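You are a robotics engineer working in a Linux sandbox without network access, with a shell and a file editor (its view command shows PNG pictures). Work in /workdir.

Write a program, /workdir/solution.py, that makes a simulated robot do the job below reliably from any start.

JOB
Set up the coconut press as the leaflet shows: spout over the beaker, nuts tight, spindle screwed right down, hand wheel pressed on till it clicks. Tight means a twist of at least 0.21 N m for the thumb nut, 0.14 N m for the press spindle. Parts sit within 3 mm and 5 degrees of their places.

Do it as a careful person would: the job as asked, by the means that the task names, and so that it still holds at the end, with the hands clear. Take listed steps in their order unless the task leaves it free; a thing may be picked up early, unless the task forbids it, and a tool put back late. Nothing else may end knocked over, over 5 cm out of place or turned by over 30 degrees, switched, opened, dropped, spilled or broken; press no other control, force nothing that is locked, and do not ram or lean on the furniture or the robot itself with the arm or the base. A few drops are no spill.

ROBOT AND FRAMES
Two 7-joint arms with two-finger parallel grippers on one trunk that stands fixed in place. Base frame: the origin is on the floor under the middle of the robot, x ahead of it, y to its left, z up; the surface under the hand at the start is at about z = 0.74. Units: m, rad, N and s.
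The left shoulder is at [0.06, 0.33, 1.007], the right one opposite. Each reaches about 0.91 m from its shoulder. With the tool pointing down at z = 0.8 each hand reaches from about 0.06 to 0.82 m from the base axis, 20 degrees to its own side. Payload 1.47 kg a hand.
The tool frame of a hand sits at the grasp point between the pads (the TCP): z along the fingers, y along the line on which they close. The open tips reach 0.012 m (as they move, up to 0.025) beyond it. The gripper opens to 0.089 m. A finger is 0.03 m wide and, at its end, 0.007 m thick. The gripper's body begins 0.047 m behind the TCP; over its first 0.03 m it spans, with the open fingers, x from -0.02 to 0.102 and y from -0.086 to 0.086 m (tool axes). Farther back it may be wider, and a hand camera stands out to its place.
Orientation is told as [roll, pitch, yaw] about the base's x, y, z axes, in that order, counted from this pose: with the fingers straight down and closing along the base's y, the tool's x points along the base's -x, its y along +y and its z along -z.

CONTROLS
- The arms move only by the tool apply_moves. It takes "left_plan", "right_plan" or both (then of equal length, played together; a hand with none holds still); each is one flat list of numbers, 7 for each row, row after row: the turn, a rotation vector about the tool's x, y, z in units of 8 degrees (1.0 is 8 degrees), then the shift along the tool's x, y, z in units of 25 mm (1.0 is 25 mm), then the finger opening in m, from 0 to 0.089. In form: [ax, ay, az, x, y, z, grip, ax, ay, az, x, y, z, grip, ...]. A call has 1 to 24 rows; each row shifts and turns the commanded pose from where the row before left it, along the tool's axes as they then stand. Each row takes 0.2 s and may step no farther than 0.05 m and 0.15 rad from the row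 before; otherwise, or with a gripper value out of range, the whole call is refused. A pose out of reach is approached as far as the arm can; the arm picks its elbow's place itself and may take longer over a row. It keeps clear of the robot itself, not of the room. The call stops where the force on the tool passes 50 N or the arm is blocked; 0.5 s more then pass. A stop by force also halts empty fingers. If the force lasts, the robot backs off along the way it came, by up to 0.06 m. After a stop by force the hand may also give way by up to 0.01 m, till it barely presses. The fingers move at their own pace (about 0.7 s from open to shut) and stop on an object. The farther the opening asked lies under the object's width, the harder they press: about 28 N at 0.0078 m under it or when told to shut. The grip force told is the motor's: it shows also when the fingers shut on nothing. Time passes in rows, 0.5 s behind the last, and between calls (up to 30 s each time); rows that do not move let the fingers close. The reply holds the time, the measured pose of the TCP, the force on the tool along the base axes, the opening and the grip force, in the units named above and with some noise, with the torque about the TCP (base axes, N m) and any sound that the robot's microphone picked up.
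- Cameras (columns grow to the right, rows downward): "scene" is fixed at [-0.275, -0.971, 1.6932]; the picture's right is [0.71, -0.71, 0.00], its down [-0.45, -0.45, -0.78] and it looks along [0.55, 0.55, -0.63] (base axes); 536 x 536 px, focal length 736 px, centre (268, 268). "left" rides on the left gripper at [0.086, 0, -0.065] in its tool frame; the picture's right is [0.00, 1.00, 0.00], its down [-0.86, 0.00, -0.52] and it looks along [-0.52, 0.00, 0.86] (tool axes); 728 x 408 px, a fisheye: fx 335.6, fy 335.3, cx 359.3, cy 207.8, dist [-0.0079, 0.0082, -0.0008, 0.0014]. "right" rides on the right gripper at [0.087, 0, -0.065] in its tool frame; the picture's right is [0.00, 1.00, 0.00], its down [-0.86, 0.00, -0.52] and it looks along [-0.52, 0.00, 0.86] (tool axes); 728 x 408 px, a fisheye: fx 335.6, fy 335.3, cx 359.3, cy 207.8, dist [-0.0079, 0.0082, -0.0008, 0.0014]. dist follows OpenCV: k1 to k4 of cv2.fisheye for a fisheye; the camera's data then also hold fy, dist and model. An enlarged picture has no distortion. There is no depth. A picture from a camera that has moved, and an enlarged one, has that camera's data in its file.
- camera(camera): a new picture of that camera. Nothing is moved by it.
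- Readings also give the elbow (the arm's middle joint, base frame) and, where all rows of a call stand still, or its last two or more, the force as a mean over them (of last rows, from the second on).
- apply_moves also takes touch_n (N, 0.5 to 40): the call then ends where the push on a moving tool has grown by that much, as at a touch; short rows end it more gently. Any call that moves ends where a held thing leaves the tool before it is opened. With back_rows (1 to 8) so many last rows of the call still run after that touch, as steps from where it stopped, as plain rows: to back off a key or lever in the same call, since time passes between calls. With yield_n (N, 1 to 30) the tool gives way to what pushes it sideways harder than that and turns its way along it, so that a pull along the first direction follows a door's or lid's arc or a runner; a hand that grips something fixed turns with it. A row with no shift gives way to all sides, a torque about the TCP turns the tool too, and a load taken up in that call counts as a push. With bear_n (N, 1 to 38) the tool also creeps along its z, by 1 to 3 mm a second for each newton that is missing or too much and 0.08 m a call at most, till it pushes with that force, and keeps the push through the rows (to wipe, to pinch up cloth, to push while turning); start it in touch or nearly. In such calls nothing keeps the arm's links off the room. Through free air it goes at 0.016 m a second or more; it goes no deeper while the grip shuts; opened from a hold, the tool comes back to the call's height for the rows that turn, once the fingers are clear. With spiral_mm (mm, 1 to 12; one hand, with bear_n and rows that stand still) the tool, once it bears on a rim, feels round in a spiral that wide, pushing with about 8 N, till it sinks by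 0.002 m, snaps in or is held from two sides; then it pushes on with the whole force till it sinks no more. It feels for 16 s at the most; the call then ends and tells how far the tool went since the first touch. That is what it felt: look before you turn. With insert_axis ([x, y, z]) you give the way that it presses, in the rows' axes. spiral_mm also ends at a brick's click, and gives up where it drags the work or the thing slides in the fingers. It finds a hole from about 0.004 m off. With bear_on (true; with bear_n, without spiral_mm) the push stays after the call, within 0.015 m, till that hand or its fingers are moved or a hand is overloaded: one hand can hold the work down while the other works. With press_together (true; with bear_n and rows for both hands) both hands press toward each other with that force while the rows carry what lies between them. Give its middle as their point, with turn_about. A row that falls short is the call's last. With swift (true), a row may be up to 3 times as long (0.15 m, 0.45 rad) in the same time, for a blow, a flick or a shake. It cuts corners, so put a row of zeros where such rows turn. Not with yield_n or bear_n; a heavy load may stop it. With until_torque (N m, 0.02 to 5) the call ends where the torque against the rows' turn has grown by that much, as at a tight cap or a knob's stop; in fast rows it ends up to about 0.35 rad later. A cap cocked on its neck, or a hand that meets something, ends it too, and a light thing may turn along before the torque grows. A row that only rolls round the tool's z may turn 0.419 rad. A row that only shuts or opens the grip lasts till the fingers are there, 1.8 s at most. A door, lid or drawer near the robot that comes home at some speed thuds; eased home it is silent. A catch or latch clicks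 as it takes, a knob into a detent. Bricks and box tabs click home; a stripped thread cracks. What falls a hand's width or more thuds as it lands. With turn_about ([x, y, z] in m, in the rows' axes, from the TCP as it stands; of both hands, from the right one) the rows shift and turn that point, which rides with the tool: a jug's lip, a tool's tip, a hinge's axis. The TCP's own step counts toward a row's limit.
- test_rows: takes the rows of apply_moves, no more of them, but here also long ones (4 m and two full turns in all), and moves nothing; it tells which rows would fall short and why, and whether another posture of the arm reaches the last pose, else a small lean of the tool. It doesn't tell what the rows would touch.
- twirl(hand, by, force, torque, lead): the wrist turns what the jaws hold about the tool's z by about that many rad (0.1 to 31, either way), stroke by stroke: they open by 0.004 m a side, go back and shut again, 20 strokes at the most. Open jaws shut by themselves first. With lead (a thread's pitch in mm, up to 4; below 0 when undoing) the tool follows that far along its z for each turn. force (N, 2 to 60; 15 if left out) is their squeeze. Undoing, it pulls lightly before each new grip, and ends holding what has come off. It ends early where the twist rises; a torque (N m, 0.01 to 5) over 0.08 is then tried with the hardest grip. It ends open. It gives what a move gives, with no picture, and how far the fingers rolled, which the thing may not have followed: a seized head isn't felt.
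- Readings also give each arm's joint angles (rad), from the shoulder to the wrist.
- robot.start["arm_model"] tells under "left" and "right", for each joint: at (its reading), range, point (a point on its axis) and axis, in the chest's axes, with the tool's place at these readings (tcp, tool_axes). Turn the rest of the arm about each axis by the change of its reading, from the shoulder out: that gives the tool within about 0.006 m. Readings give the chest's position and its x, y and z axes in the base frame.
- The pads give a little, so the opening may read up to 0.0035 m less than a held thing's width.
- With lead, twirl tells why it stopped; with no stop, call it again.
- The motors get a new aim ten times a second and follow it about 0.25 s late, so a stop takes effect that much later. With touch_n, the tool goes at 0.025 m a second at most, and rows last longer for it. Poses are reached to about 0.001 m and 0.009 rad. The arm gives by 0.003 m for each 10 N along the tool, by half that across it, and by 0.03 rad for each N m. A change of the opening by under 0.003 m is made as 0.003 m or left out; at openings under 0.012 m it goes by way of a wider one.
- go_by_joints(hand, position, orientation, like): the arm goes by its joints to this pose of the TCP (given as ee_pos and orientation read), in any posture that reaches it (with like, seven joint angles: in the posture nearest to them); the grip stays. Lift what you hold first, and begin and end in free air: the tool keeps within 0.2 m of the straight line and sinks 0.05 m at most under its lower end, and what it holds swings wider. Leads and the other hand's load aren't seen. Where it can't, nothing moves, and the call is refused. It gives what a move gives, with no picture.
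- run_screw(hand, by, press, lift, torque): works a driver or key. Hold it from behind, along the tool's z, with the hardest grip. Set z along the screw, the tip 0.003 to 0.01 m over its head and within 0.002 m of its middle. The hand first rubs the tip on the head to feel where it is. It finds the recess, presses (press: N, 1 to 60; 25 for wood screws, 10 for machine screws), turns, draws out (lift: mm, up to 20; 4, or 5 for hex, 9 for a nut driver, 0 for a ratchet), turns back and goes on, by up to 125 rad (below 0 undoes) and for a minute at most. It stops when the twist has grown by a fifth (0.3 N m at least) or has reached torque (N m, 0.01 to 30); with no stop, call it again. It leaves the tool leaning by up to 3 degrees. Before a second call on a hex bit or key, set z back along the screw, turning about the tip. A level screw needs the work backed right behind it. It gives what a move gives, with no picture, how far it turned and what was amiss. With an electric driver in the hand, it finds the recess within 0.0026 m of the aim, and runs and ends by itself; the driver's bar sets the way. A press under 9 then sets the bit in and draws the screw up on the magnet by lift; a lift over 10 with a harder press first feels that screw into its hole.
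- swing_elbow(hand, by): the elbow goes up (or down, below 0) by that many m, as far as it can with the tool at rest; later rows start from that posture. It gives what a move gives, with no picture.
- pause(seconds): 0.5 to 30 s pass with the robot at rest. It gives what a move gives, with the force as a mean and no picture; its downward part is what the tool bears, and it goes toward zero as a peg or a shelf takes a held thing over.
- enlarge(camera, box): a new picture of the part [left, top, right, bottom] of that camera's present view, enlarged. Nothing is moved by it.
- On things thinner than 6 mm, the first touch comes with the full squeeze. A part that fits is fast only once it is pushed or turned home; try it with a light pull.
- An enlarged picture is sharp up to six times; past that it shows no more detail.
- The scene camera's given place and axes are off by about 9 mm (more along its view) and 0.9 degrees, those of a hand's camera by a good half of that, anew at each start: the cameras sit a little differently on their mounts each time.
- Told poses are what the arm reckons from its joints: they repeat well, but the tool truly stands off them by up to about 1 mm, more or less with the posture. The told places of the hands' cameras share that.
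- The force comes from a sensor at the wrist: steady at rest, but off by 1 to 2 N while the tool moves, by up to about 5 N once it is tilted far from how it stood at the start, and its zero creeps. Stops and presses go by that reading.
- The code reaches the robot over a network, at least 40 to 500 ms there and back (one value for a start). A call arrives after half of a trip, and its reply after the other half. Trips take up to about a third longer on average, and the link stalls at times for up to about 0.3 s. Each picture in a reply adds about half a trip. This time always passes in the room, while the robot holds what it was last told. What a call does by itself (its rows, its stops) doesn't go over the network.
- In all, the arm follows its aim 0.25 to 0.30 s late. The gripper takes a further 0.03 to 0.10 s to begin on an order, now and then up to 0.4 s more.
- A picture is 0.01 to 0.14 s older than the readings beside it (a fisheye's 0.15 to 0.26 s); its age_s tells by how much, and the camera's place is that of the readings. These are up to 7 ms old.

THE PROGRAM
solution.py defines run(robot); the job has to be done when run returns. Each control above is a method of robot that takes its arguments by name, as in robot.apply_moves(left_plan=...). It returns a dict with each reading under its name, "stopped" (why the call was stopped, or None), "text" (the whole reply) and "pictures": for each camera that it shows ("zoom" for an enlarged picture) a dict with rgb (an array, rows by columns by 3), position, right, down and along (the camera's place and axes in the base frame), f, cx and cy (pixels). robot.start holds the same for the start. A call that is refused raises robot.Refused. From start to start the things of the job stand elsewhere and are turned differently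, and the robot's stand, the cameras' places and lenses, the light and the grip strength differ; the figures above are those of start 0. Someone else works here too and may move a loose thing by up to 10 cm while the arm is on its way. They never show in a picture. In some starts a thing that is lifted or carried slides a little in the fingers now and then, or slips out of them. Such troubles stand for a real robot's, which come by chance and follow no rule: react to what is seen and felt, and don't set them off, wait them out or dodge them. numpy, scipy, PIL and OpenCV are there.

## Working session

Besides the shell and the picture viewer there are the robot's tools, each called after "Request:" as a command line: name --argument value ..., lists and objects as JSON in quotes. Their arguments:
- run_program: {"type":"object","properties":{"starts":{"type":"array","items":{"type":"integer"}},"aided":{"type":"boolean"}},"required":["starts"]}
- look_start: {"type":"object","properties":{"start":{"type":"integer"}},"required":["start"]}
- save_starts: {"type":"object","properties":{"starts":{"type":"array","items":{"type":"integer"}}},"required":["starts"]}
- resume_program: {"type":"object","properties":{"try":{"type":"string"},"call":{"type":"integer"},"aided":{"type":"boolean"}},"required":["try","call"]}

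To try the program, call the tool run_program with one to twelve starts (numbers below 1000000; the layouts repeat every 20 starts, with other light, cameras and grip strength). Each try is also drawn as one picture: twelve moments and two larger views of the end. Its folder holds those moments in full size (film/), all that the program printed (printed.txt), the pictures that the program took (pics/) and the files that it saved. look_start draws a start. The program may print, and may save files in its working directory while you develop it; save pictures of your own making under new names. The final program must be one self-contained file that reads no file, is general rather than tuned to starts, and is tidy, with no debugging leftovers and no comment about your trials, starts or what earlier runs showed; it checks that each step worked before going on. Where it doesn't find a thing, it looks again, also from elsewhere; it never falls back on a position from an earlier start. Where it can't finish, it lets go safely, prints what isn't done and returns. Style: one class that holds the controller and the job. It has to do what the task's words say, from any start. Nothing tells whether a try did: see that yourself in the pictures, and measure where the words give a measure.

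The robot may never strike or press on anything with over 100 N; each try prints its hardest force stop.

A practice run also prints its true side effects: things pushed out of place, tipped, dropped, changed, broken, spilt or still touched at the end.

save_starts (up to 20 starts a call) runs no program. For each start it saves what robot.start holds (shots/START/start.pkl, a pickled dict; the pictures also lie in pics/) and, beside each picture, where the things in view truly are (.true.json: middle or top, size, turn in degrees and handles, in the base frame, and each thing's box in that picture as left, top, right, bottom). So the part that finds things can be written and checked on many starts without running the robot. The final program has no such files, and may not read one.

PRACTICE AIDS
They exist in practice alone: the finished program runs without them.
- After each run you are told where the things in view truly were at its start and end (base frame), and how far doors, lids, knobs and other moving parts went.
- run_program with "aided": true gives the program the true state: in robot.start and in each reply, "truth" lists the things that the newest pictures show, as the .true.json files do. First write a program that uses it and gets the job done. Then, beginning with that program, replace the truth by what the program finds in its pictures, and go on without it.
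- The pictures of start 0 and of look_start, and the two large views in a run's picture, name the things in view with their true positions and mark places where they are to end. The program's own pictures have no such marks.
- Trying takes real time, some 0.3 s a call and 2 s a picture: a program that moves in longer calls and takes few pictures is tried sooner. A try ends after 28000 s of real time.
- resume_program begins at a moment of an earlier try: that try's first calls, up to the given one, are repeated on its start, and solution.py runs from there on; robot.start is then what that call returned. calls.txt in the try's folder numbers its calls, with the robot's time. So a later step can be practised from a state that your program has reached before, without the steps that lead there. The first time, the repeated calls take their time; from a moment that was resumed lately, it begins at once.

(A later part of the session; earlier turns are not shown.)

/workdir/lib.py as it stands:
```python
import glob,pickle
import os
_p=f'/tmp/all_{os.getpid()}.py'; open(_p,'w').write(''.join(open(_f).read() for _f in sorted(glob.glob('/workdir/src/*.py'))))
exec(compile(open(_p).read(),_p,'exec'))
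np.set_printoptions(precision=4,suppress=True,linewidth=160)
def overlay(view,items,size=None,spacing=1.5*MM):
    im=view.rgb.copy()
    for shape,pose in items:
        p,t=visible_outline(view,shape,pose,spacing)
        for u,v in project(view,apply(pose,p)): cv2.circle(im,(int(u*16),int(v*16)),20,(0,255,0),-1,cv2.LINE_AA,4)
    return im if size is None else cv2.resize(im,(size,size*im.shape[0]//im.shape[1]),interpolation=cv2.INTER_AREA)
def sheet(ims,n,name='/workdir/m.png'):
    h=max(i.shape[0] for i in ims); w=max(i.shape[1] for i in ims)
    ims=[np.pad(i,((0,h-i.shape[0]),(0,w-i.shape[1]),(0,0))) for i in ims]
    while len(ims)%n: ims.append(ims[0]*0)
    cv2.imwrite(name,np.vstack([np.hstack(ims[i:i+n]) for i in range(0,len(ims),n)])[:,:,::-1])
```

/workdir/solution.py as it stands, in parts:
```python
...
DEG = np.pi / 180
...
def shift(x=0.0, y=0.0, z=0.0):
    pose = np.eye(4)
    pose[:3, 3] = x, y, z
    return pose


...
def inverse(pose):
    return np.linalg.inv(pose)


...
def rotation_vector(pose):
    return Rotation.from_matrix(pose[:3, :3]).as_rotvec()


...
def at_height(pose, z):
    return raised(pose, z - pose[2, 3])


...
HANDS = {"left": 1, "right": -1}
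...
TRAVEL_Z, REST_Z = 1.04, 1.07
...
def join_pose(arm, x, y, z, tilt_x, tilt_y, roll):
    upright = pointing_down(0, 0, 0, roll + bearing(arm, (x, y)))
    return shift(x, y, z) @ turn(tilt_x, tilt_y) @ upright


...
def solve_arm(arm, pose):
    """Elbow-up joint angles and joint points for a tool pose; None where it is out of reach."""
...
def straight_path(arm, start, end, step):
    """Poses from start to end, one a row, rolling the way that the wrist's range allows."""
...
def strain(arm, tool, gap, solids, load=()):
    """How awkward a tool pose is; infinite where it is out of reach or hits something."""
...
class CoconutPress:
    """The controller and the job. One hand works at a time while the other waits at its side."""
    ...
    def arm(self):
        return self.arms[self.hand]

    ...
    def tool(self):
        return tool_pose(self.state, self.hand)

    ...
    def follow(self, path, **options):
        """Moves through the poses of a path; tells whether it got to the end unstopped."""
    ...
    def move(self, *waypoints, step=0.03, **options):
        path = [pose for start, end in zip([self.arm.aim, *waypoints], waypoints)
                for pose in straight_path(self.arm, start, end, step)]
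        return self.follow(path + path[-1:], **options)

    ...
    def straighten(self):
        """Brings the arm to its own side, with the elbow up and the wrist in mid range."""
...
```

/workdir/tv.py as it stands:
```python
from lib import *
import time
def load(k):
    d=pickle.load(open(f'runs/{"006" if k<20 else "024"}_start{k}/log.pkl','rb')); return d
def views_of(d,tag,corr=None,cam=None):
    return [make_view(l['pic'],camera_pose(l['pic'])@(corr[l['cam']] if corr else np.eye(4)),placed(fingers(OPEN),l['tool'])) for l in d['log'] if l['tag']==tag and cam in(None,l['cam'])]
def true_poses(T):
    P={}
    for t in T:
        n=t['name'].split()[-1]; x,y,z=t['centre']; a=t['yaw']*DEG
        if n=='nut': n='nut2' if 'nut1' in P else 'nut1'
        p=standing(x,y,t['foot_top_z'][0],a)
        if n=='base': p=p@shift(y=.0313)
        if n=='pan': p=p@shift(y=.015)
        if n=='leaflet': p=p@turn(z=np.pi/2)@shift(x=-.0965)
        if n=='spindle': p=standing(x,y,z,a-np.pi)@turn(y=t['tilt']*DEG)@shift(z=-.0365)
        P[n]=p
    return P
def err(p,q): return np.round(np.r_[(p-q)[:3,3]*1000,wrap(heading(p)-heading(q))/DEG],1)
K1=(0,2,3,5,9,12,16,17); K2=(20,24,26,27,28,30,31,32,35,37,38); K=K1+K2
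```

```bash
cd /workdir && cat src/h_job.py; cat dev_log.py dev_drop.py ed.py st.sh raw.sh
```

```text
    # ------------------------------------------------------------- picking and placing

    def reach_for(self, name, aim):
        """Brings the open fingers around a part, correcting the aim by sight on the way."""
        self.travel(backed_off(self.arm, aim()))
        self.measure(name, self.look_at(name), 10 * MM)
        self.move(aim() @ shift(z=-0.05), aim(), step=5 * MM, touch_n=TOUCH)
        if np.linalg.norm((self.tool - aim())[:3, 3]) > 2 * MM:
            self.shunned.append(aim())
            raise Trouble(f"the fingers didn't get around the {name}")
        if self.state["stopped"]:
            self.go(raised(self.arm.aim, MM))
        self.measure(name, self.look_at(name))

    def pick(self, name, move):
        def aim():
            return self.poses[name] @ move.take @ grasp.pose

        grasp, seated = move.grasp, self.in_press(name, self.poses[name])
        self.use(move.hand)
        self.set_grip(grasp.release if seated else grasp.opening)
        self.reach_for(name, aim)
        offset = (inverse(self.tool) @ aim())[:3, 3] * [1, 0, 1]
        self.set_grip(grasp.squeeze)
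        self.load = SimpleNamespace(name=name, grasp=grasp, source=self.poses.pop(name),
                                    hold=shift(*offset) @ inverse(grasp.pose))
        lift = raised(self.arm.aim, PARTS[name].free if seated else 5 * MM)
        if not self.is_holding() or not self.move(lift, step=5 * MM, touch_n=3 * TOUCH):
            self.release()
            raise Trouble(f"the {name} doesn't come up with the fingers")
        if not seated:
            self.go(backed_off(self.arm, self.arm.aim), step=0.015)

    def sink(self, goal):
        """Lowers the load as long as it gives; returns how far above the goal it came to rest."""
        while True:
            before = self.tool[2, 3]
            free = self.move(raised(goal, -1.5 * MM), step=3 * MM, touch_n=TOUCH)
            if not self.is_holding():
                raise Trouble(f"the {self.load.name} slipped out")
            height = self.tool[2, 3] - goal[2, 3]
            if free or height < SEATED or before - self.tool[2, 3] < 1.5 * MM:
                return height
            goal = at_height(self.tool, goal[2, 3])

    def insert(self, name, move):
        """Brings the load down into its seat, feeling around where it comes to rest too high."""
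        def aim():
            return self.seat(name) @ move.give @ inverse(self.load.hold)

        def take_aim(span):
            view = self.look(placed(shape_of(name), self.seat(name)) + self.carried(self.tool)
                             + placed(shape_of(part.parent), self.poses[part.parent]))
            self.measure_hold(view)
            spread = (2, 2, 2, 0, 0, 1) if lean(self.tool) > 40 * DEG else LEVEL
            self.measure(part.parent, view, span, spread)

        part = PARTS[name]
        self.travel(column(self.arm, raised(aim(), part.free))[-1])
        take_aim(8 * MM)
        self.go(*column(self.arm, raised(aim(), part.free))[::-1], step=0.015)
        take_aim(2 * MM)
        self.go(raised(aim(), part.free))
        if name == "cake":
            return self.lower_cake(aim())
        self.heard = ""
        height = self.sink(raised(aim(), 2 * MM * (name == "plate")))
        for offset in SEARCH:
            if height < SEATED:
                return self.press_home() if name == "wheel" else None
            self.go(raised(self.arm.aim, 3 * MM))
            self.measure_hold(self.look(self.carried(self.tool)))
            goal = shift(offset.real, offset.imag) @ aim()
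            self.go(at_height(goal, self.arm.aim[2, 3]))
            height = self.sink(goal)
        self.go(raised(aim(), part.free))
        raise Trouble(f"the {name} doesn't go into its place")

    def lower_cake(self, goal):
        """Lowers the cake as deep into the basket as the fingers can open there."""
        deepest = self.poses["basket"][2, 3] + 51 * MM + tip_reach(self.load.grasp.width)
        goal = at_height(goal, max(goal[2, 3], deepest))
        self.move(goal, step=4 * MM, touch_n=TOUCH)
        if self.tool[2, 3] - goal[2, 3] > 6 * MM:
            raise Trouble("the cake doesn't go into the basket")

    def release(self):
        """Opens the fingers and draws them back; in the basket they first come off its wall."""
        load, self.load = self.load, None
        self.poses[load.name] = self.tool @ load.hold
        self.set_grip(load.grasp.release)
        if load.name == "cake":
            self.set_grip(load.grasp.width if self.in_press("cake", self.poses["cake"]) else OPEN)
        self.withdraw()

    def withdraw(self):
        self.go(self.arm.aim @ shift(z=-0.03), backed_off(self.arm, self.arm.aim), step=8 * MM)

    def lay_down(self, place):
        """Puts the load on a bare place on the table."""
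        self.travel(backed_off(self.arm, place @ inverse(self.load.hold)))
        goal = place @ inverse(self.load.hold)
        self.move(raised(goal, 0.02), raised(goal, -MM), step=4 * MM, touch_n=TOUCH)
        self.release()

    def free_hand(self):
        """After a trouble: puts down what the hand still holds and gets clear."""
        if self.load and self.is_gripping():
            name, grasp, source = self.load.name, self.load.grasp, self.load.source
            if not self.move(*column(self.arm, self.arm.aim), step=5 * MM, touch_n=3 * TOUCH):
                return self.release()
            back = [] if self.in_press(name, source) else [source]
            for place in itertools.chain(back, self.free_places(name, self.tool)):
                cost, spin = self.best_spin(name, place, self.hand, grasp)
                if np.isfinite(cost):
                    return self.lay_down(place @ spin)
            raise Trouble(f"there is no room to put the {name} down")
        if self.load:
            return self.release()
        if self.is_gripping():
            self.set_grip(min(OPEN, self.reading("finger_gap") + 0.012))
        self.withdraw()

    def press_home(self):
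        """Pushes the held wheel down, harder each time, till it clicks or withstands a pull."""
        for force in (14, 22, 30, 36, 40):
            if not self.heard:
                self.move(raised(self.arm.aim, -0.036), step=1.6 * MM, touch_n=force)
        if not self.heard and self.move(raised(self.tool, 8 * MM), step=0.4 * MM, touch_n=2.5):
            raise Trouble("the wheel doesn't click")

    def centre_cake(self):
        """Slides the cake to the middle of the basket with the finger tips lightly on its top."""
        cake = self.poses["cake"]
        strains = {hand: self.best_spin("cake", cake, hand, ON_CAKE) for hand in HANDS}
        self.use(min(HANDS, key=lambda hand: strains[hand][0] + (hand != self.hand)))
        if np.isinf(strains[self.hand][0]):
            raise Trouble("no hand gets at the cake")
        top = cake @ strains[self.hand][1] @ ON_CAKE.pose
        self.set_grip(ON_CAKE.opening)
        self.travel(backed_off(self.arm, top))
        self.move(raised(top, 3 * MM), step=4 * MM, touch_n=TOUCH)
        unloaded = self.reading("force")[2]
        while self.reading("force")[2] < unloaded + 2.2 and self.tool[2, 3] > top[2, 3] - 8 * MM:
            self.go(raised(self.arm.aim, -0.4 * MM))
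        self.go(shift(*(self.seat("cake") - cake)[:2, 3]) @ self.arm.aim, step=0.5 * MM)
        self.withdraw()

    def place(self, name):
        """Brings a part into its seat, by way of the table if it has to be taken anew."""
        for _ in range(MOVES):
            if apart(self.poses[name], self.seat(name)) < 0.025 and self.is_seated(name):
                return
            if name in self.unsure:
                self.find_again(name)
            self.unsure.add(name)
            if name == "cake" and self.in_press(name, self.poses[name]):
                self.centre_cake()
                continue
            move = self.plan(name)
            self.pick(name, move)
            if self.in_press(name, move.goal):
                self.insert(name, move)
                self.release()
            else:
                self.lay_down(move.goal @ move.give)
        raise Trouble(f"the {name} doesn't stay in its place")

    # ----------------------------------------------------------------------- screwing

    def plan_strokes(self, name):
        """The hand, grasp, first yaw and length of the longest free stroke around a thread."""
        thread, centre = PARTS[name].thread, shift(*self.poses[name][:3, 3])
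        solids, best = self.solids(name), SimpleNamespace(merit=0)
        for grasp, hand in itertools.product(thread.grasps, HANDS):
            arm = self.arms[hand]
            yaws = bearing(arm, centre[:3, 3]) + np.arange(135, -136, -15) * DEG
            strains = [max(strain(arm, raised(centre, z) @ turn(z=yaw) @ grasp.pose,
                                  grasp.release, solids) for z in (0.02, -thread.travel))
                       for yaw in yaws]
            for first, last in itertools.combinations(range(len(yaws)), 2):
                cost = max(strains[first:last + 1]) + 3 * grasp.cost + 0.3 * (hand != self.hand)
                if (last - first) / (3 + cost) > best.merit:
                    best = SimpleNamespace(merit=(last - first) / (3 + cost), hand=hand,
                                           grasp=grasp, yaw=yaws[first],
                                           angle=yaws[first] - yaws[last])
        if not best.merit:
            raise Trouble(f"no hand can turn the {name}")
        return best

    def twist(self, grasp, angle, pitch=0.0, **options):
        """Turns the hand clockwise about the gripped part's axis, following a thread's pitch."""
        row = 0.14 if lean(grasp.pose) > DEG else 0.3 if pitch else 0.4
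        axis = self.arm.aim @ inverse(grasp.pose)
        angles = np.linspace(0, angle, int(np.ceil(abs(angle) / row)) + 2)[1:]
        return self.follow([axis @ standing(0, 0, -pitch * by / (2 * np.pi), -by) @ grasp.pose
                            for by in angles], **options)

    def torque_about(self, name):
        lever = (self.tool - self.poses[name])[:3, 3]
        return (self.reading("moment") + np.cross(lever, self.reading("force")))[2]

    def tighten(self, name, strokes, unloaded):
        """Turns on in small steps and tells whether the twist got well over the one asked."""
        thread, torques = PARTS[name].thread, [0, 0]
        for _ in range(min(14, int(strokes.angle / 0.08))):
            self.twist(strokes.grasp, 0.08, thread.pitch / 2)
            torques.append(self.torque_about(name) - unloaded)
            if np.mean(torques[-3:]) > 1.35 * thread.torque:
                break
        return sorted(torques)[-2] > 1.15 * thread.torque

    def screw(self, name):
        """Turns a part down its thread, stroke by stroke, till it is tight."""
        def first_grip():
            x, y, z = *self.poses[name][:2, 3], top - min(sunk, thread.travel)
            return standing(x, y, z, strokes.yaw) @ grasp.pose

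        thread, strokes = PARTS[name].thread, self.plan_strokes(name)
        grasp, top, stiff = strokes.grasp, self.seat(name)[2, 3], False
        sunk, advance = top - self.poses[name][2, 3], thread.pitch * strokes.angle / (2 * np.pi)
        self.use(strokes.hand)
        self.set_grip(grasp.opening)
        self.reach_for(name, first_grip)
        while sunk < 1.5 * thread.travel + 4 * advance:
            self.go(first_grip())
            unloaded, start = self.torque_about(name), self.arm.aim
            self.set_grip(grasp.squeeze)
            if stiff and self.tighten(name, strokes, unloaded):
                self.set_grip(grasp.opening)
                self.withdraw()
                if (self.is_seated(name, thread.travel)
                        and self.poses[name][2, 3] < top - thread.travel + SEATED):
                    return
                raise Trouble(f"the {name} is tight but not down")
            stiff = not stiff and not self.twist(grasp, strokes.angle, thread.pitch,
                                                 until_torque=0.6 * thread.torque)
            sunk += advance
            self.set_grip(grasp.release)
            rolls = [split_pose(self.arm, pose)[5] for pose in (self.arm.aim, start)]
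            self.twist(grasp, rolls[0] - rolls[1])
        raise Trouble(f"the {name} doesn't get tight")

    # ------------------------------------------------------------------------ the job

    def get_ready(self):
        for self.hand in reversed(HANDS):
            self.follow([at_height(self.tool, z) for z in np.linspace(self.tool[2, 3], REST_Z, 6)])
            self.straighten()
        for x in SURVEY_LINES[:-1]:
            try:
                return self.take_stock(x)
            except Trouble as trouble:
                print(f"Looking again: {trouble}.")
        self.take_stock(SURVEY_LINES[-1])

    def fit(self, name):
        """Puts a part in its place and makes it fast, starting anew when something goes wrong."""
        self.shunned = []
        for attempt in range(ATTEMPTS):
            try:
                if attempt:
                    self.free_hand()
                    self.look_around(name)
                self.place(name)
                if PARTS[name].thread:
                    self.screw(name)
                return self.fitted.append(name)
            except (Trouble, self.robot.Refused) as trouble:
                print(f"Trouble with the {name}: {trouble}.")
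        raise DeadEnd(f"the {name} could not be fitted")

    def set_up(self):
        try:
            self.get_ready()
            for name in PARTS:
                self.fit(name)
            print("The press is set up.")
        except (Trouble, DeadEnd, self.robot.Refused) as reason:
            missing = ", ".join(name for name in PARTS if name not in self.fitted)
            print(f"Stopped: {reason}. Not done: {missing}.")
        try:
            self.free_hand()
            self.rest()
        except (Trouble, self.robot.Refused) as trouble:
            print(f"The {self.hand} hand could not be brought clear: {trouble}.")


def run(robot):
    CoconutPress(robot).set_up()


import pickle,time,traceback
np.set_printoptions(precision=1,suppress=True,linewidth=200)
T0=time.time(); LOG=open('log.txt','w'); TRUTH={}; SNAP={}
def say(*a): print(*a,file=LOG,flush=True)
CENTRE={'base':(0,-.0313,.098),'pan':(0,-.015,.013),'beaker':(0,0,.0205),'basket':(0,0,.031),'cake':(0,0,.024),'plate':(0,0,.019),'bar':(0,0,.0105),'nut':(0,0,.008),'spindle':(0,0,.0365),'wheel':(0,0,.016),'holder':(0,0,.015)}
def terr(name,pose):
    T=[t for t in TRUTH.get('now',[]) if t['name'].split()[-1]==kind(name)]
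    if not T or kind(name) not in CENTRE: return f'at {(pose[:3,3]-[0,0,.74])*1000} lean {lean(pose)/DEG:.1f}'
    c=apply(pose,CENTRE[kind(name)]); t=min(T,key=lambda t:np.linalg.norm(c-t['centre']))
    y=f" yaw {wrap(heading(pose)-t['yaw']*DEG)/DEG:.1f}" if name in('pan','base') else ''
    return f"err {(c-t['centre'])*1000} lean {lean(pose)/DEG:.1f}/{t['tilt']}{y} true {t['centre']}"
class Spy:
    def __init__(s,robot): s.r=robot; s.start=robot.start; s.Refused=robot.Refused; s.n=0; s.t=0
    def __getattr__(s,name):
        def call(**k):
            r=getattr(s.r,name)(**k); s.n+=1; s.t=r.get('time_s',s.t)
            h=k.get('hand') or ('left' if 'left_plan' in k else 'right' if 'right_plan' in k else None)
            o={a:(round(b,3) if isinstance(b,float) else b) for a,b in k.items() if a not in('left_plan','right_plan','hand','like','position','orientation')}
            if h:
                x={a:b for a,b in r.items() if not a.startswith(('left','right','chest','text','pictures','truth','time_s','stopped ')) and b is not None}
                say(f"  #{s.n} t{s.t:.0f} {name[:5]} {h[0]} {o or ''} p",np.array(r[h+'_ee_pos'])*1000-[0,0,740],'o',r[h+'_orientation'],'F',r[h+'_force'],'M',r[h+'_moment'],'g',round(r[h+'_finger_gap']*1000,1),r[h+'_finger_force'],'J',np.array(r[h+'_joint angles']),x or '')
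            elif name!='pause':
                say(f"  #{s.n} {name} {o}"); TRUTH['now']=r.get('truth') or []
                j=s.job; SNAP[s.n]=dict(hand=j.hand,tool=j.tool,gap=float(j.reading('finger_gap')),poses=dict(j.poses),load=j.load and SimpleNamespace(**vars(j.load)),corr={h:j.arms[h].correction for h in HANDS},truth=TRUTH['now'],table=j.table,fitted=list(j.fitted))
            return r
        return call
def traced(fn,before=None,after=None):
    def call(j,*a,**k):
        if before: say(f'#{j.robot.n} t{j.robot.t:.0f}/{time.time()-T0:.0f} >',fn.__name__,before(j,*a,**k))
        t=time.process_time()
        try: r=fn(j,*a,**k)
        except (Trouble,DeadEnd) as e:
            say(f'#{j.robot.n} !!',fn.__name__,e); raise
        if after: say(f'#{j.robot.n} <',fn.__name__,after(j,r,*a,**k),f'({time.process_time()-t:.1f}s)')
        return r
    setattr(CoconutPress,fn.__name__,call)
C_=CoconutPress
for f_ in (C_.place,C_.screw,C_.find_again): traced(f_,lambda j,n,*a,**k:n)
traced(C_.free_hand,lambda j:'')
traced(C_.take_stock,lambda j,x:x)
traced(C_.calibrate_camera,None,lambda j,r:f"{j.hand} {r[:3,3]*1000} {rotation_vector(r)*1000} "+terr('base',j.poses['base']))
traced(C_.measure,None,lambda j,r,n,*a,**k:f'{n} {r:.2f} '+terr(n,j.poses[n]))
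traced(C_.measure_hold,None,lambda j,r,*a:f"{j.load.name} {r:.2f} slid {(j.load.hold-inverse(j.load.grasp.pose))[:3,3]*1000} {rotation_vector(j.load.hold@j.load.grasp.pose)/DEG} "+terr(j.load.name,j.tool@j.load.hold))
traced(C_.is_seated,None,lambda j,r,n,*a:f"{n} {r} off {(j.poses[n]-j.seat(n))[:3,3]*1000} {FITS[-2:]} "+terr(n,j.poses[n]))
traced(C_.inspect,None,lambda j,r,n,s:f"{r} at {s[:2,3]*1000} {FOUND[-1]} tilt {tilt_of(j.poses[n]):.0f} "+terr(n,j.poses[n]))
traced(C_.look_around,lambda j,n:n,lambda j,r,n:terr('base',j.poses['base']))
traced(C_.centre_cake,lambda j:'')
FOUND=[]
def find_fallen(*a,_f=find_fallen):
    r=_f(*a); FOUND.append(round(r[1],2)); return r
def find_spindle(*a,_f=find_spindle):
    r=_f(*a); FOUND.append(round(r[1],2)); return r
def find_standing(v,w,_f=find_standing):
    r=_f(v,w)
    if r[1]<.45: say('weak',w,round(r[1],2))
    return r
traced(C_.plan,None,lambda j,r,n:f"{n} {r.hand} grasp {[g is r.grasp for g in PARTS[n].grasps+FALLEN_GRASPS.get(kind(n),[])].index(True)} cost {r.cost:.2f} take {heading(r.take)/DEG:.0f} give {heading(r.give)/DEG:.0f} {'' if j.in_press(n,r.goal) else 'RELAY '+str(r.goal[:3,3]*1000)+str(round(tilt_of(r.goal)))}")
traced(C_.plan_strokes,None,lambda j,r,n:f"{n} {r.hand} pitch {lean(r.grasp.pose)/DEG:.0f} angle {r.angle:.1f}")
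traced(C_.sink,None,lambda j,r,*a:f'{r*1000:.1f}')
traced(C_.tighten,None,lambda j,r,*a:f'{r}')
FITS=[]
def settle(*a,_f=settle,**k):
    p,s=_f(*a,**k); FITS.append(f'{s:.2f} z{p[2,3]*1000-740:.1f} l{lean(p)/DEG:.1f}'); return p,s
def calibrate(*a,_f=calibrate):
    r=_f(*a); say('calib score',round(r[2],3)); return r
def run(robot):
    spy=Spy(robot); spy.job=j=CoconutPress(spy)
    try: j.set_up()
    except Exception: say(traceback.format_exc()); print(traceback.format_exc()[-400:])
    pickle.dump(SNAP,open('snap.pkl','wb'))


def run(robot,_run=run):
    rng=np.random.default_rng(int(abs(sum(robot.start['left_ee_pos'])+sum(robot.start['right_ee_pos']))*1e4))
    names=['beaker','beaker','beaker','pan','basket','basket','cake','plate','bar','first nut','spindle','wheel','wheel']
    todo=set(rng.choice(names,2)); say('DROPS',todo); print('drops',*todo)
    pick,lower=C_.pick,C_.lower_cake
    def pick2(j,name,move):
        pick(j,name,move)
        if name in todo:
            todo.discard(name); a=rng.uniform(0,45)
            for s in (1,-1):
                g=j.arm.aim@turn(y=s*a*DEG)
                if np.isfinite(strain(j.arm,g,OPEN,j.solids(),placed(shape_of(name),j.load.hold))): j.go(g); break
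            say('DROP',name,round(lean(j.tool)/DEG)); j.set_grip(OPEN); raise Trouble('test drop')
    def lower2(j,goal):
        d=rng.choice([0,-4,4]); say('CAKE OFF',d); lower(j,goal@shift(x=d*MM))
    C_.pick,C_.lower_cake=pick2,lower2
    _run(robot)
import glob
def sub(a,b,count=1):
    hits=[f for f in sorted(glob.glob('/workdir/src/*.py')) if a in open(f).read()]
    n=sum(open(f).read().count(a) for f in hits)
    assert n==count,(n,a)
    for f in hits:
        s=open(f).read(); open(f,'w').write(s.replace(a,b))
def redef(name,text):
    """replace a whole def"""
    import re
    for f in sorted(glob.glob('/workdir/src/*.py')):
        L=open(f).read().split('\n')
        for i,l in enumerate(L):
            m=re.match(r'( *)def '+name+r'\(',l)
            if m:
                j=i+1
                while j<len(L) and (not L[j].strip() or len(L[j])-len(L[j].lstrip())>len(m[1])): j+=1
                k=j
                while not L[j-1].strip(): j-=1
                if text is None: L[i:k]=[]
                else: L[i:j]=text.strip('\n').split('\n')
                open(f,'w').write('\n'.join(L)); return
    raise KeyError(name)
#!/bin/bash
# st.sh run pattern  -> step trace from first match on
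for d in runs/$1*; do echo "== $d"; grep -v '^  ' $d/log.txt | sed 's/ true \[[^]]*\]//; s/ lean 0.0\/0//; s/ ([0-9.]*s)$//' | sed -n "/${2:-.}/,${3:-\$}p" | cut -c1-170; done
#!/bin/bash
# raw.sh run from to
awk -v a=$2 -v b=$3 '{n=$1; sub("#","",n); if(n+0>=a && n+0<=b) print}' runs/$1/log.txt | grep -v " enlarge " | sed 's/stopped in row \([0-9]*\) ([a-z]* hand): the force on the tool changed by as much as was asked[^}]*/touch \1/; s/ J \[[^]]*\]//; s/ apply / /' | cut -c1-${4:-230}
```

```bash
cd /workdir && cp -r src src_ctx5 && grep -n "fell short" runs/029_start6/log.txt runs/029_start10/log.txt runs/029_start19/log.txt | cut -c1-200 | head; grep -n "snap" runs/029_start19/log.txt | cut -c1-100; cat runs/029_start19/printed.txt; cat runs/029_start6/printed.txt | cut -c1-200
```

```text
runs/029_start6/log.txt:144:#150 !! place the arm fell short of its aim
runs/029_start6/log.txt:147:#151 !! free_hand the arm fell short of its aim
runs/029_start6/log.txt:150:#152 !! free_hand the arm fell short of its aim
runs/029_start6/log.txt:153:#153 !! free_hand the arm fell short of its aim
runs/029_start6/log.txt:156:#154 !! free_hand the arm fell short of its aim
runs/029_start6/log.txt:159:#155 !! free_hand the arm fell short of its aim
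runs/029_start19/log.txt:736:#682 !! place the arm fell short of its aim
733:  #680 t1388 apply r {'touch_n': 36} p [569.1 -22.7 242.7] o [0.005, 0.03, -2.573] F [-4.3, -3.7
drops plate spindle
Trouble with the plate: test drop.
Trouble with the spindle: test drop.
Trouble with the wheel: the arm fell short of its aim.
The press is set up.
drops beaker
Trouble with the beaker: test drop.
Trouble with the beaker: the arm fell short of its aim.
Trouble with the beaker: the arm fell short of its aim.
Trouble with the beaker: the arm fell short of its aim.
Trouble with the beaker: the arm fell short of its aim.
Trouble with the beaker: the arm fell short of its aim.
Stopped: the beaker could not be fitted. Not done: beaker, pan, basket, cake, plate, bar, first nut, second nut, spindle, wheel.
The right hand could not be brought clear: the arm fell short of its aim.
```

```bash
cd /workdir && grep -h "left the tool" runs/0*/log.txt | wc -l; for f in runs/0*/log.txt; do awk -v f=$f '/< plan /{name=$4" "$5; pn=$1} /left the tool/{ if ($0 ~ / g (0\.[0-9]|-0|4[4-6]\.[0-9]) /) {s=$0; sub(/ o \[.*/,"",s); print f, name, pn, s}}' $f; done | cut -c1-150
```

```text
27
runs/020_start1/log.txt   #13 t414/102 apply r {'until_torque': 0.12} p [515.3  58.3 205.9]
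runs/029_start12/log.txt bar right #326   #340 t627 apply r  p [ 609.2 -292.5   85.6]
runs/029_start12/log.txt wheel right #1120   #1133 t2107 apply r  p [ 587.2 -231.2  108.6]
runs/029_start14/log.txt cake left #221   #232 t469 apply l  p [400.5 450.3 144.2]
runs/029_start18/log.txt wheel right #581   #595 t1182 apply r  p [ 548.6 -288.4   90.2]
runs/029_start4/log.txt beaker right #146   #166 t372 apply r  p [569.5 -77.7 177.5]
runs/029_start4/log.txt plate right #282   #297 t622 apply r  p [333.3  23.2 122.9]
runs/029_start4/log.txt plate right #337   #352 t728 apply r  p [432.8 -34.  245. ]
runs/029_start8/log.txt second nut #514   #527 t1032 apply r  p [ 378.7 -318.4  178.2]
runs/029_start8/log.txt second nut #622   #634 t1277 apply r  p [ 515.9 -126.6  261.9]
```

```bash
cd /workdir && sed -n 125,150p runs/029_start6/log.txt | cut -c1-330; echo; sed -n 724,742p runs/029_start19/log.txt | cut -c1-400; echo; grep -n "Refused\|steps farther" runs/029_start10/*.txt | cut -c1-200 | head -3; grep -n "measure" runs/029_start14/log.txt | tail -14 | cut -c1-200
```

```text
  #131 t278 apply l  p [466.7 143.1 300.3] o [-0.003, -0.002, 1.667] F [0.2, 0.1, 0.0] M [-0.01, 0.04, 0.02] g 88.7 0.0 J [-0.1 -0.1  0.5  1.9  0.1  1.3 -1.1] 
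  #132 t280 apply l  p [462.5 134.7 300.5] o [-0.004, -0.002, 0.527] F [-0.1, 0.0, 0.2] M [0.0, 0.01, 0.02] g 88.7 0.0 J [ 0.  -0.1  0.4  2.   0.1  1.3 -2.2] 
  #133 t281 apply l  p [462.5 134.8 300.5] o [-0.004, -0.002, 0.528] F [-0.1, 0.1, 0.0] M [-0.01, 0.0, 0.02] g 88.7 0.0 J [ 0.  -0.1  0.4  2.   0.1  1.3 -2.2] 
  #135 camera {'camera': 'left'}
  #136 t301 apply l  p [411.6 168.8 299.5] o [0.0, 0.0, -2.644] F [0.4, 0.2, -0.3] M [-0.02, 0.05, 0.01] g 88.7 0.0 J [-0.4 -0.4  0.7  2.1  0.3  1.3  0.7] 
  #137 t304 apply l  p [383.6 187.7 299.5] o [0.004, 0.0, -0.955] F [0.0, -0.3, 0.0] M [0.05, 0.0, 0.02] g 88.7 0.1 J [-0.7 -0.7  0.8  2.2  0.5  1.5  2.1] 
  #138 t305 apply l  p [383.7 187.6 299.6] o [0.004, 0.0, -0.957] F [-0.1, -0.1, 0.0] M [0.03, -0.01, 0.02] g 88.7 0.0 J [-0.7 -0.7  0.8  2.2  0.5  1.5  2.1] 
  #140 enlarge {'camera': 'left', 'box': [268, 34, 448, 214]}
  #141 t312 apply l  p [383.5 163.9 300.3] o [-0.002, 0.002, 2.243] F [0.1, 0.2, 0.1] M [-0.02, 0.02, 0.01] g 88.7 0.2 J [-0.  -0.4  0.4  2.2  0.2  1.3 -0.6] 
  #142 t315 apply l  p [383.3 154.4 300.4] o [-0.003, -0.002, 0.958] F [0.0, 0.1, 0.2] M [0.0, 0.02, 0.02] g 88.7 0.1 J [ 0.2 -0.4  0.2  2.2  0.1  1.3 -1.8] 
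  #143 t316 apply l  p [383.3 154.4 300.4] o [-0.001, -0.004, 0.958] F [0.2, 0.3, 0.1] M [-0.03, 0.04, 0.02] g 88.7 0.1 J [ 0.2 -0.4  0.2  2.2  0.1  1.3 -1.8] 
  #145 enlarge {'camera': 'left', 'box': [269, 34, 449, 214]}
#145 < inspect True at [395.4 171. ] 0.78 tilt 90 err [-0.3 -0.2 -0.1] lean 90.0/90 true [0.395, 0.171, 0.765] (6.3s)
#145 < plan beaker right grasp 11 cost 0.93 take 90 give 105 RELAY [387.  -33.  740.4]0 (29.9s)
  #146 t353 apply l  p [359.8 519.6 331.8] o [0.004, 0.0, -2.576] F [0.2, -0.3, 0.2] M [0.05, 0.03, 0.02] g 88.7 0.0 J [-0.6 -0.4  0.1  2.1  0.   1.4 -0. ] 
  #147 t354 apply l  p [359.9 519.7 330.7] o [0.002, 0.0, -2.578] F [0.3, 0.1, -0.1] M [-0.01, 0.04, 0.02] g 88.7 0.0 J [-0.6 -0.4  0.1  2.2  0.   1.4 -0. ] 
  #148 t355 go_by l  p [359.8 519.8 329.5] o [0.002, 0.0, -2.576] F [-0.1, -0.3, -0.1] M [0.06, -0.02, 0.03] g 88.7 0.1 J [-0.5 -0.4 -0.   2.2 -0.   1.4  0. ] 
  #149 t356 apply r  p [ 359.6 -520.2  329.8] o [-0.004, 0.002, 2.58] F [0.3, -0.5, -0.6] M [0.1, 0.06, 0.01] g 71.9 0.1 J [-0.5 -0.4 -0.   2.2 -0.   1.4  0. ] 
  #150 t362 apply r  p [331.9 112.  102.9] o [0.11, 0.922, 2.981] F [0.1, -0.6, -0.8] M [0.03, -0.07, 0.08] g 71.9 0.1 J [ 0.8  0.5  0.6  2.  -1.3  1.3  2.4] 
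#150 !! place the arm fell short of its aim
#150 t362/686 > free_hand 
  #151 t363 apply r  p [330.9 112.2 104.3] o [0.108, 0.922, 2.981] F [0.0, -0.3, -0.4] M [0.0, -0.04, 0.04] g 71.9 0.0 J [ 0.8  0.5  0.6  2.  -1.3  1.3  2.4] 
#151 !! free_hand the arm fell short of its aim
#151 t363/687 > free_hand 
  #152 t364 apply r  p [330.8 112.2 104.3] o [0.108, 0.922, 2.983] F [0.1, -0.5, -0.5] M [0.02, -0.04, 0.07] g 71.9 0.1 J [ 0.8  0.5  0.6  2.  -1.3  1.3  2.4] 
#152 !! free_hand the arm fell short of its aim

  #674 enlarge {'camera': 'right', 'box': [177, 18, 567, 408]}
#674 < measure_hold wheel 0.49 slid [-0.9 -0.2  0.4] [ 0.1  0.  -0. ] err [-1.  -0.4 -0.5] lean 0.1/0 true [0.566, -0.025, 0.995] (0.3s)
#674 < measure bar 0.77 err [-0.9 -0.1  0.9] lean 0.0/0 true [0.566, -0.025, 0.912] (0.4s)
  #675 t1370 apply r  p [566.  -25.  278.6] o [0.003, -0.001, -2.574] F [0.6, 0.1, -0.1] M [-0.01, 0.06, -0.04] g 55.1 28.0 J [ 0.5  0.4  0.1  1.4 -0.   1.4  0. ] 
  #676 t1373 apply r {'touch_n': 4} p [566.2 -24.9 256.9] o [0.003, -0.001, -2.574] F [0.5, -0.3, 0.6] M [0.02, 0.07, -0.02] g 55.1 28.1 J [ 0.5  0.4  0.1  1.4 -0.   1.3  0. ] {'stopped': "stopped in row 9 (right hand): the force on the tool changed by as much as was asked; the commanded pose now lies on the row's line, as far along as the tool got"}
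#676 < sink 0.7 (0.0s)
  #677 t1375 apply r {'touch_n': 14} p [566.5 -24.7 256.8] o [0.0, 0.004, -2.575] F [-0.2, -0.4, 1.1] M [0.01, 0.01, -0.03] g 55.1 27.6 J [ 0.5  0.4  0.1  1.4 -0.   1.3  0. ] {'stopped': "stopped in row 8 (right hand): the force on the tool changed by as much as was asked; the commanded pose now lies on the row's line, as far along as the tool got"}
  #678 t1378 apply r {'touch_n': 22} p [566.6 -24.6 256.9] o [0.0, 0.007, -2.574] F [-0.2, -0.7, 1.7] M [-0.01, 0.0, -0.03] g 55.1 27.9 J [ 0.5  0.4  0.1  1.4 -0.   1.3  0. ] {'stopped': "stopped in row 12 (right hand): the force on the tool changed by as much as was asked; the commanded pose now lies on the row's line, as far along as the tool got"}
  #679 t1382 apply r {'touch_n': 30} p [566.5 -24.3 256.5] o [0.005, 0.012, -2.574] F [-0.2, -0.7, 2.6] M [0.04, -0.05, -0.03] g 55.1 27.9 J [ 0.5  0.4  0.1  1.4 -0.   1.3  0. ] {'stopped': "stopped in row 16 (right hand): the force on the tool changed by as much as was asked; the commanded pose now lies on the row's line, as far along as the tool got"}
  #680 t1388 apply r {'touch_n': 36} p [569.1 -22.7 242.7] o [0.005, 0.03, -2.573] F [-4.3, -3.7, 29.9] M [-0.05, 0.08, 0.04] g 54.8 26.5 J [ 0.5  0.4  0.1  1.5 -0.   1.2  0. ] {'heard': 'snap'}
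  #681 t1390 apply r  p [569.  -22.8 242.3] o [0.005, 0.028, -2.573] F [0.2, -0.2, 0.1] M [0.01, -0.01, -0.04] g 74.5 0.0 J [ 0.5  0.4  0.1  1.5 -0.   1.2  0. ] 
  #682 t1393 apply r  p [565.7 -24.4 293.6] o [0.002, 0.0, -2.573] F [0.1, 0.0, 0.2] M [-0.02, -0.02, -0.03] g 74.5 0.0 J [ 0.5  0.4  0.1  1.3 -0.   1.4  0. ] 
#682 !! place the arm fell short of its aim
#682 t1393/2747 > free_hand 
  #683 t1396 apply r  p [565.4 -24.8 368.8] o [0.002, 0.0, -2.573] F [0.5, -0.2, 0.3] M [0.02, 0.05, -0.03] g 74.5 0.1 J [ 0.5  0.5  0.1  1.  -0.1  1.7  0. ] 
#683 t1396/2751 > look_around wheel
  #684 t1400 apply r  p [ 499.2 -540.6  320.7] o [-0.002, 0.0, 1.566] F [0.4, 0.0, 0.3] M [-0.02, 0.05, -0.04] g 74.5 0.1 J [-0.1  0.  -0.4  1.7  0.   1.4  1.1] 
  #685 t1401 apply r  p [ 500.3 -539.9  319.8] o [-0.002, 0.002, 1.567] F [0.4, 0.0, 0.2] M [-0.01, 0.03, -0.03] g 74.5 0.1 J [-0.1  0.  -0.4  1.7  0.   1.4  1.1] 
  #686 t1402 apply r  p [ 500.3 -539.9  319.8] o [-0.002, 0.002, 1.571] F [0.4, -0.1, 0.4] M [0.01, 0.02, -0.04] g 88.4 0.0 J [-0.1  0.  -0.4  1.7  0.   1.4  1.1] 

runs/029_start10/printed.txt:5:Trouble with the second nut: row 1 steps farther than a row can; nothing moved.
runs/029_start10/printed.txt:6:Trouble with the second nut: row 1 steps farther than a row can; nothing moved.
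runs/029_start10/printed.txt:7:Trouble with the second nut: row 1 steps farther than a row can; nothing moved.
235:#226 < measure cake 0.69 err [0.3 0.  0. ] lean 0.0/0 true [0.4, 0.45, 0.768] (0.2s)
238:#229 < measure cake 0.49 err [0.5 0.3 0. ] lean 0.0/0 true [0.4, 0.45, 0.768] (0.2s)
241:  #232 t469 apply l  p [400.5 450.3 144.2] o [0.003, 0.002, -2.88] F [-0.1, 0.7, 0.5] M [-0.11, -0.02, 0.01] g 46.2 0.1 J [-0.1 -0.3 -0.2  2.6 -0.1  0.8 -0. ] {'stopped': 'stopped in row 7 (left h
242:#232 !! place stopped in row 7 (left hand): the held thing left the tool; the commanded pose is now the measured one
288:#279 < measure cake 0.50 err [-0.1 -1.7  0. ] lean 0.0/0 true [0.392, 0.451, 0.768] (0.2s)
291:#282 !! measure the cake is not where it was
337:#328 < measure cake 0.48 err [-0.2 -1.4  0. ] lean 0.0/0 true [0.392, 0.451, 0.768] (0.2s)
340:#331 !! measure the cake is not where it was
386:#377 < measure cake 0.51 err [-0.2 -1.7  0. ] lean 0.0/0 true [0.392, 0.451, 0.768] (0.2s)
389:#380 !! measure the cake is not where it was
435:#426 < measure cake 0.50 err [ 0.1 -1.6  0. ] lean 0.0/0 true [0.392, 0.451, 0.768] (0.2s)
438:#429 !! measure the cake is not where it was
484:#475 < measure cake 0.52 err [-0.1 -1.6  0. ] lean 0.0/0 true [0.392, 0.451, 0.768] (0.2s)
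487:#478 !! measure the cake is not where it was
```

```bash
cd /workdir && grep -h "left the tool" runs/0*/log.txt | sed 's/ o \[[^]]*\] F \[[^]]*\] M \[[^]]*\]//; s/ J \[[^]]*\]//' | cut -c1-200; cat rl.py tp2.py pv.py
```

```text
#6 t115 apply l  p [326.5 392.1  61.7] g 54.8 0.1 {'stopped': 'stopped in row 1 (left hand): the held thing left the tool; the commanded pose is now the measured one', 'stopped in row 1 (left hand)': 
#5 t227 apply r  p [537.2 -42.8 226.5] g 20.0 0.0 {'stopped': 'stopped in row 1 (right hand): the held thing left the tool; the commanded pose is now the measured one', 'stopped in row 1 (right hand)'
#13 t414/102 apply r {'until_torque': 0.12} p [515.3  58.3 205.9] g 0.0 22.1 {'stopped': 'stopped in row 3 (right hand): the held thing left the tool; the commanded pose is now the measured one', 'sto
#68 t179/153 apply l  p [324.6 392.1  62.9] g 50.3 6.6 {'stopped': 'stopped in row 1 (left hand): the held thing left the tool; the commanded pose is now the measured one', 'stopped in row 1 (left han
#85 t197/188 apply l  p [323.8 390.9  66.1] g 48.8 2.0 {'stopped': 'stopped in row 2 (left hand): the held thing left the tool; the commanded pose is now the measured one', 'stopped in row 2 (left han
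  #163 t355 apply r  p [297.6 243.2 107.6] g 48.1 0.0 {'stopped': 'stopped in row 4 (right hand): the held thing left the tool; the commanded pose is now the measured one'}
  #82 t181 apply r  p [293.8 128.3 119.4] g 43.7 0.1 {'stopped': 'stopped in row 7 (right hand): the held thing left the tool; the commanded pose is now the measured one', 'heard': 'thud'}
  #173 t344 apply l  p [406.2 387.6  69.7] g 49.2 9.0 {'stopped': 'stopped in row 3 (left hand): the held thing left the tool; the commanded pose is now the measured one'}
  #159 t326 apply l  p [339.  358.4  63.9] g 47.5 1.8 {'stopped': 'stopped in row 1 (left hand): the held thing left the tool; the commanded pose is now the measured one'}
  #340 t627 apply r  p [ 609.2 -292.5   85.6] g 0.0 20.8 {'stopped': 'stopped in row 5 (right hand): the held thing left the tool; the commanded pose is now the measured one'}
#340 !! place stopped in row 5 (right hand): the held thing left the tool; the commanded pose is now the measured one
  #1133 t2107 apply r  p [ 587.2 -231.2  108.6] g 0.0 20.3 {'stopped': 'stopped in row 18 (right hand): the held thing left the tool; the commanded pose is now the measured one'}
#1133 !! place stopped in row 18 (right hand): the held thing left the tool; the commanded pose is now the measured one
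  #232 t469 apply l  p [400.5 450.3 144.2] g 46.2 0.1 {'stopped': 'stopped in row 7 (left hand): the held thing left the tool; the commanded pose is now the measured one'}
#232 !! place stopped in row 7 (left hand): the held thing left the tool; the commanded pose is now the measured one
  #595 t1182 apply r  p [ 548.6 -288.4   90.2] g 0.0 15.7 {'stopped': 'stopped in row 4 (right hand): the held thing left the tool; the commanded pose is now the measured one'}
#595 !! place stopped in row 4 (right hand): the held thing left the tool; the commanded pose is now the measured one
  #166 t372 apply r  p [569.5 -77.7 177.5] g 44.8 0.1 {'stopped': 'stopped in row 11 (right hand): the held thing left the tool; the commanded pose is now the measured one', 'heard': 'thud'}
#166 !! place stopped in row 11 (right hand): the held thing left the tool; the commanded pose is now the measured one
  #297 t622 apply r  p [333.3  23.2 122.9] g 0.0 19.1 {'stopped': 'stopped in row 6 (right hand): the held thing left the tool; the commanded pose is now the measured one'}
#297 !! place stopped in row 6 (right hand): the held thing left the tool; the commanded pose is now the measured one
  #352 t728 apply r  p [432.8 -34.  245. ] g 0.0 22.6 {'stopped': 'stopped in row 5 (right hand): the held thing left the tool; the commanded pose is now the measured one'}
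#352 !! place stopped in row 5 (right hand): the held thing left the tool; the commanded pose is now the measured one
  #527 t1032 apply r  p [ 378.7 -318.4  178.2] g 0.0 22.8 {'stopped': 'stopped in row 7 (right hand): the held thing left the tool; the commanded pose is now the measured one', 'heard': 'thud'}
#527 !! place stopped in row 7 (right hand): the held thing left the tool; the commanded pose is now the measured one
  #634 t1277 apply r  p [ 515.9 -126.6  261.9] g 0.0 23.0 {'stopped': 'stopped in row 4 (right hand): the held thing left the tool; the commanded pose is now the measured one'}
#634 !! place stopped in row 4 (right hand): the held thing left the tool; the commanded pose is now the measured one
from lib import *
import json,time
from PIL import Image
class Run:
    def __init__(s,name):
        s.dir=glob.glob(f'/workdir/runs/{name}')[0]; s.snap=pickle.load(open(s.dir+'/snap.pkl','rb'))
        fs=sorted([f for f in glob.glob(s.dir+'/pics/*.png') if '/000_' not in f],key=lambda f:int(f.split('/')[-1].split('_')[0]))
        assert len(fs)==len(s.snap),(len(fs),len(s.snap))
        s.file=dict(zip(sorted(s.snap),fs))
    def get(s,n):
        n=max(k for k in s.snap if k<=n); d=SimpleNamespace(**s.snap[n]); f=s.file[n]
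        p=json.load(open(f[:-4]+'.json')); p['rgb']=np.array(Image.open(f).convert('RGB'))
        d.view=make_view(p,camera_pose(p)@d.corr[d.hand],placed(fingers(d.gap),d.tool)); d.file=f; d.n=n
        d.solids=lambda *w:[x for k,q in d.poses.items() if k not in w for x in placed(shape_of(k),q)]
        return d
CENTRE={'base':(0,-.0313,.098),'pan':(0,-.015,.013),'beaker':(0,0,.0205),'basket':(0,0,.031),'cake':(0,0,.024),'plate':(0,0,.019),'bar':(0,0,.0105),'nut':(0,0,.008),'spindle':(0,0,.0365),'wheel':(0,0,.016),'holder':(0,0,.015)}
def truth_of(d,name,pose):
    T=[t for t in d.truth if t['name'].split()[-1]==kind(name)]
    c=apply(pose,CENTRE[kind(name)]); return min(T,key=lambda t:np.linalg.norm(c-t['centre'])) if T else None
def terr(d,name,pose):
    t=truth_of(d,name,pose)
    if t is None: return np.full(5,np.nan)
    return np.round(np.r_[(apply(pose,CENTRE[kind(name)])-t['centre'])*1000,wrap(heading(pose)-t['yaw']*DEG)/DEG,lean(pose)/DEG],1)
from tv import *
import sys
s0=pickle.load(open('shots/1/start.pkl','rb'))
for k in map(int,sys.argv[1:]):
    rng=np.random.default_rng(k)
    d=load(k); T=true_poses(d['truth']); j=CoconutPress(SimpleNamespace(start=s0))
    T['first nut']=T.pop('nut1'); T['second nut']=T.pop('nut2')
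    j.poses={n:p for n,p in T.items() if kind(n) in SHAPES}
    j.table=cv2.convexHull(np.float32([p[:2,3] for p in j.poses.values()]))
    for n,tilt in (('beaker',90),('beaker',180),('basket',90),('cake',90),('plate',131),('bar',90),('first nut',180),('wheel',46),('wheel',180)):
        old=j.poses[n]
        while True:
            w=ways_to_rest(kind(n),standing(*(old[:2,3]+rng.normal(0,.03,2))),tilt,5); p=w[rng.integers(len(w))]
            if clearance(placed(shape_of(n),p),j.solids(n))>.002: break
        j.poses[n]=p; o=f'{k} {n} {tilt} at {np.round(p[:2,3],2)} dir {np.arctan2(p[1,2],p[0,2])/DEG:.0f} clr {clearance(placed(shape_of(n),p),j.solids(n))*1000:.0f}:'
        for it in range(4):
            t=time.time()
            try: r=j.plan(n)
            except Trouble as e: o+=f' FAIL({time.time()-t:.0f}s)'; break
            o+=f" {r.hand[0]} {r.cost:.1f} lean {lean(j.poses[n]@r.take@r.grasp.pose)/DEG:.0f}>{lean(r.goal@r.give@r.grasp.pose)/DEG:.0f} tilt {tilt_of(r.goal):.0f} ({time.time()-t:.0f}s);"
            j.poses[n]=r.goal; j.hand=r.hand
            if tilt_of(r.goal)<60: break
        j.poses[n]=old
        print(o,flush=True)
from rl import *
import sys
# pv.py size cols run:n[:name,name] ...
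ims=[]
for a in sys.argv[3:]:
    a=a.split(':'); d=Run(a[0]).get(int(a[1])); it=[]
    for n in (a[2].split(',') if len(a)>2 else []):
        it.append((shape_of(d.load.name),d.tool@d.load.hold) if n=='load' else (shape_of(n),d.poses[n]))
    ims.append(overlay(d.view,it,int(sys.argv[1]),3*MM))
sheet(ims,int(sys.argv[2]))
```

```bash
cd /workdir && grep -l "press is set up" runs/0*/printed.txt | wc -l; grep -h "'heard'" runs/0*/log.txt | sed "s/.*apply . \({[^}]*}\)\? .*'heard'/\1/" | sort | uniq -c; grep -n "steps farther" runs/029_start10/log.txt | head -2; awk '/second nut/{f=1} f' runs/029_start10/log.txt | grep -B3 -m2 "> free_hand" | cut -c1-260
cat src/*.py > solution.py; cat >> solution.py <<'E'

def run(robot):
    np.set_printoptions(precision=3,suppress=True,linewidth=200)
    j=CoconutPress(robot); out=open('log.txt','w')
    for j.hand in reversed(HANDS):
        j.follow([at_height(j.tool, z) for z in np.linspace(j.tool[2, 3], REST_Z, 6)]); j.straighten()
    j.hand='right'; arm=j.arm; rng=np.random.default_rng(0); data=[]
    while len(data)<260:
        t=rng.uniform(0,65)*DEG; a=rng.uniform(0,2*np.pi)
        g=join_pose(arm,rng.uniform(.2,.55),rng.uniform(-.55,.3),rng.uniform(.78,1.05),t*np.cos(a),t*np.sin(a),rng.uniform(-2.6,2.6))
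        if np.isinf(strain(arm,g,.05,[])): continue
        s=solve_arm(arm,g)
        if np.hypot(*s[1][5][:2])>.42: continue
        path=straight_path(arm,arm.aim,g,.03); path=[path[int(i)] for i in np.linspace(0,len(path)-1,min(12,len(path)))]
        plan=[]
        for b,c in zip([arm.aim,*path],path):
            st=inverse(b)@c; plan+=[*rotation_vector(st)/(8*DEG),*st[:3,3]/.025,.05]
        r=robot.test_rows(right_plan=np.round(plan,6).tolist())
        data.append((g,s,r['text'])); print(g[:3,3],s[1][5],r['text'].replace('\n',' | '),file=out,flush=True)
    import pickle; pickle.dump(data,open('probe.pkl','wb'))
    # falling short by reach
    far=shift(0.55,-0.1,0.05)@arm.aim
    j.move(far,step=.03); print('far',far[:3,3],j.tool[:3,3],j.state['text'])
    j.move(shift(-.06)@j.arm.aim); print('back',j.tool[:3,3],j.state['text'][:300])
    j.straighten(); print(j.tool[:3,3])
E
```

```text
11
      9 : 'thud'}
      1 : 'thud, thud'}
      1 {'bear_n': 30}: 'snap'}
      4 {'touch_n': 22}: 'snap'}
      7 {'touch_n': 30}: 'snap'}
      1 {'touch_n': 36}: 'snap'}
  #497 enlarge {'camera': 'right', 'box': [268, 93, 448, 273]}
#497 !! measure the second nut is not where it was
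#497 !! place the second nut is not where it was
#497 t1009/1946 > free_hand 
--
  #573 t1186 apply r {'touch_n': 12} p [ 342.9 -267.2   36.5] o [-0.005, -0.52, -1.117] F [-0.7, 0.2, -0.1] M [0.04, -0.08, 0.02] g 29.6 27.6 J [-0.3 -0.1  0.8  2.8 -0.8  0.6 -0.8] 
  #574 t1189 apply r  p [ 326.3 -233.4  102.2] o [-0.002, -0.52, -1.117] F [-0.4, 0.1, -0.2] M [0.04, -0.06, 0.0] g 29.6 27.7 J [-0.  -0.4  0.7  2.8 -0.3  0.8 -1.1] 
  #575 t1194 apply r  p [299.6  63.6  76.7] o [0.775, 0.459, -2.615] F [-0.4, 0.3, -0.7] M [0.01, -0.06, -0.03] g 29.6 28.4 J [ 0.9  0.6  0.6  2.  -1.   1.4  1.7] 
#575 t1194/2235 > free_hand 
```

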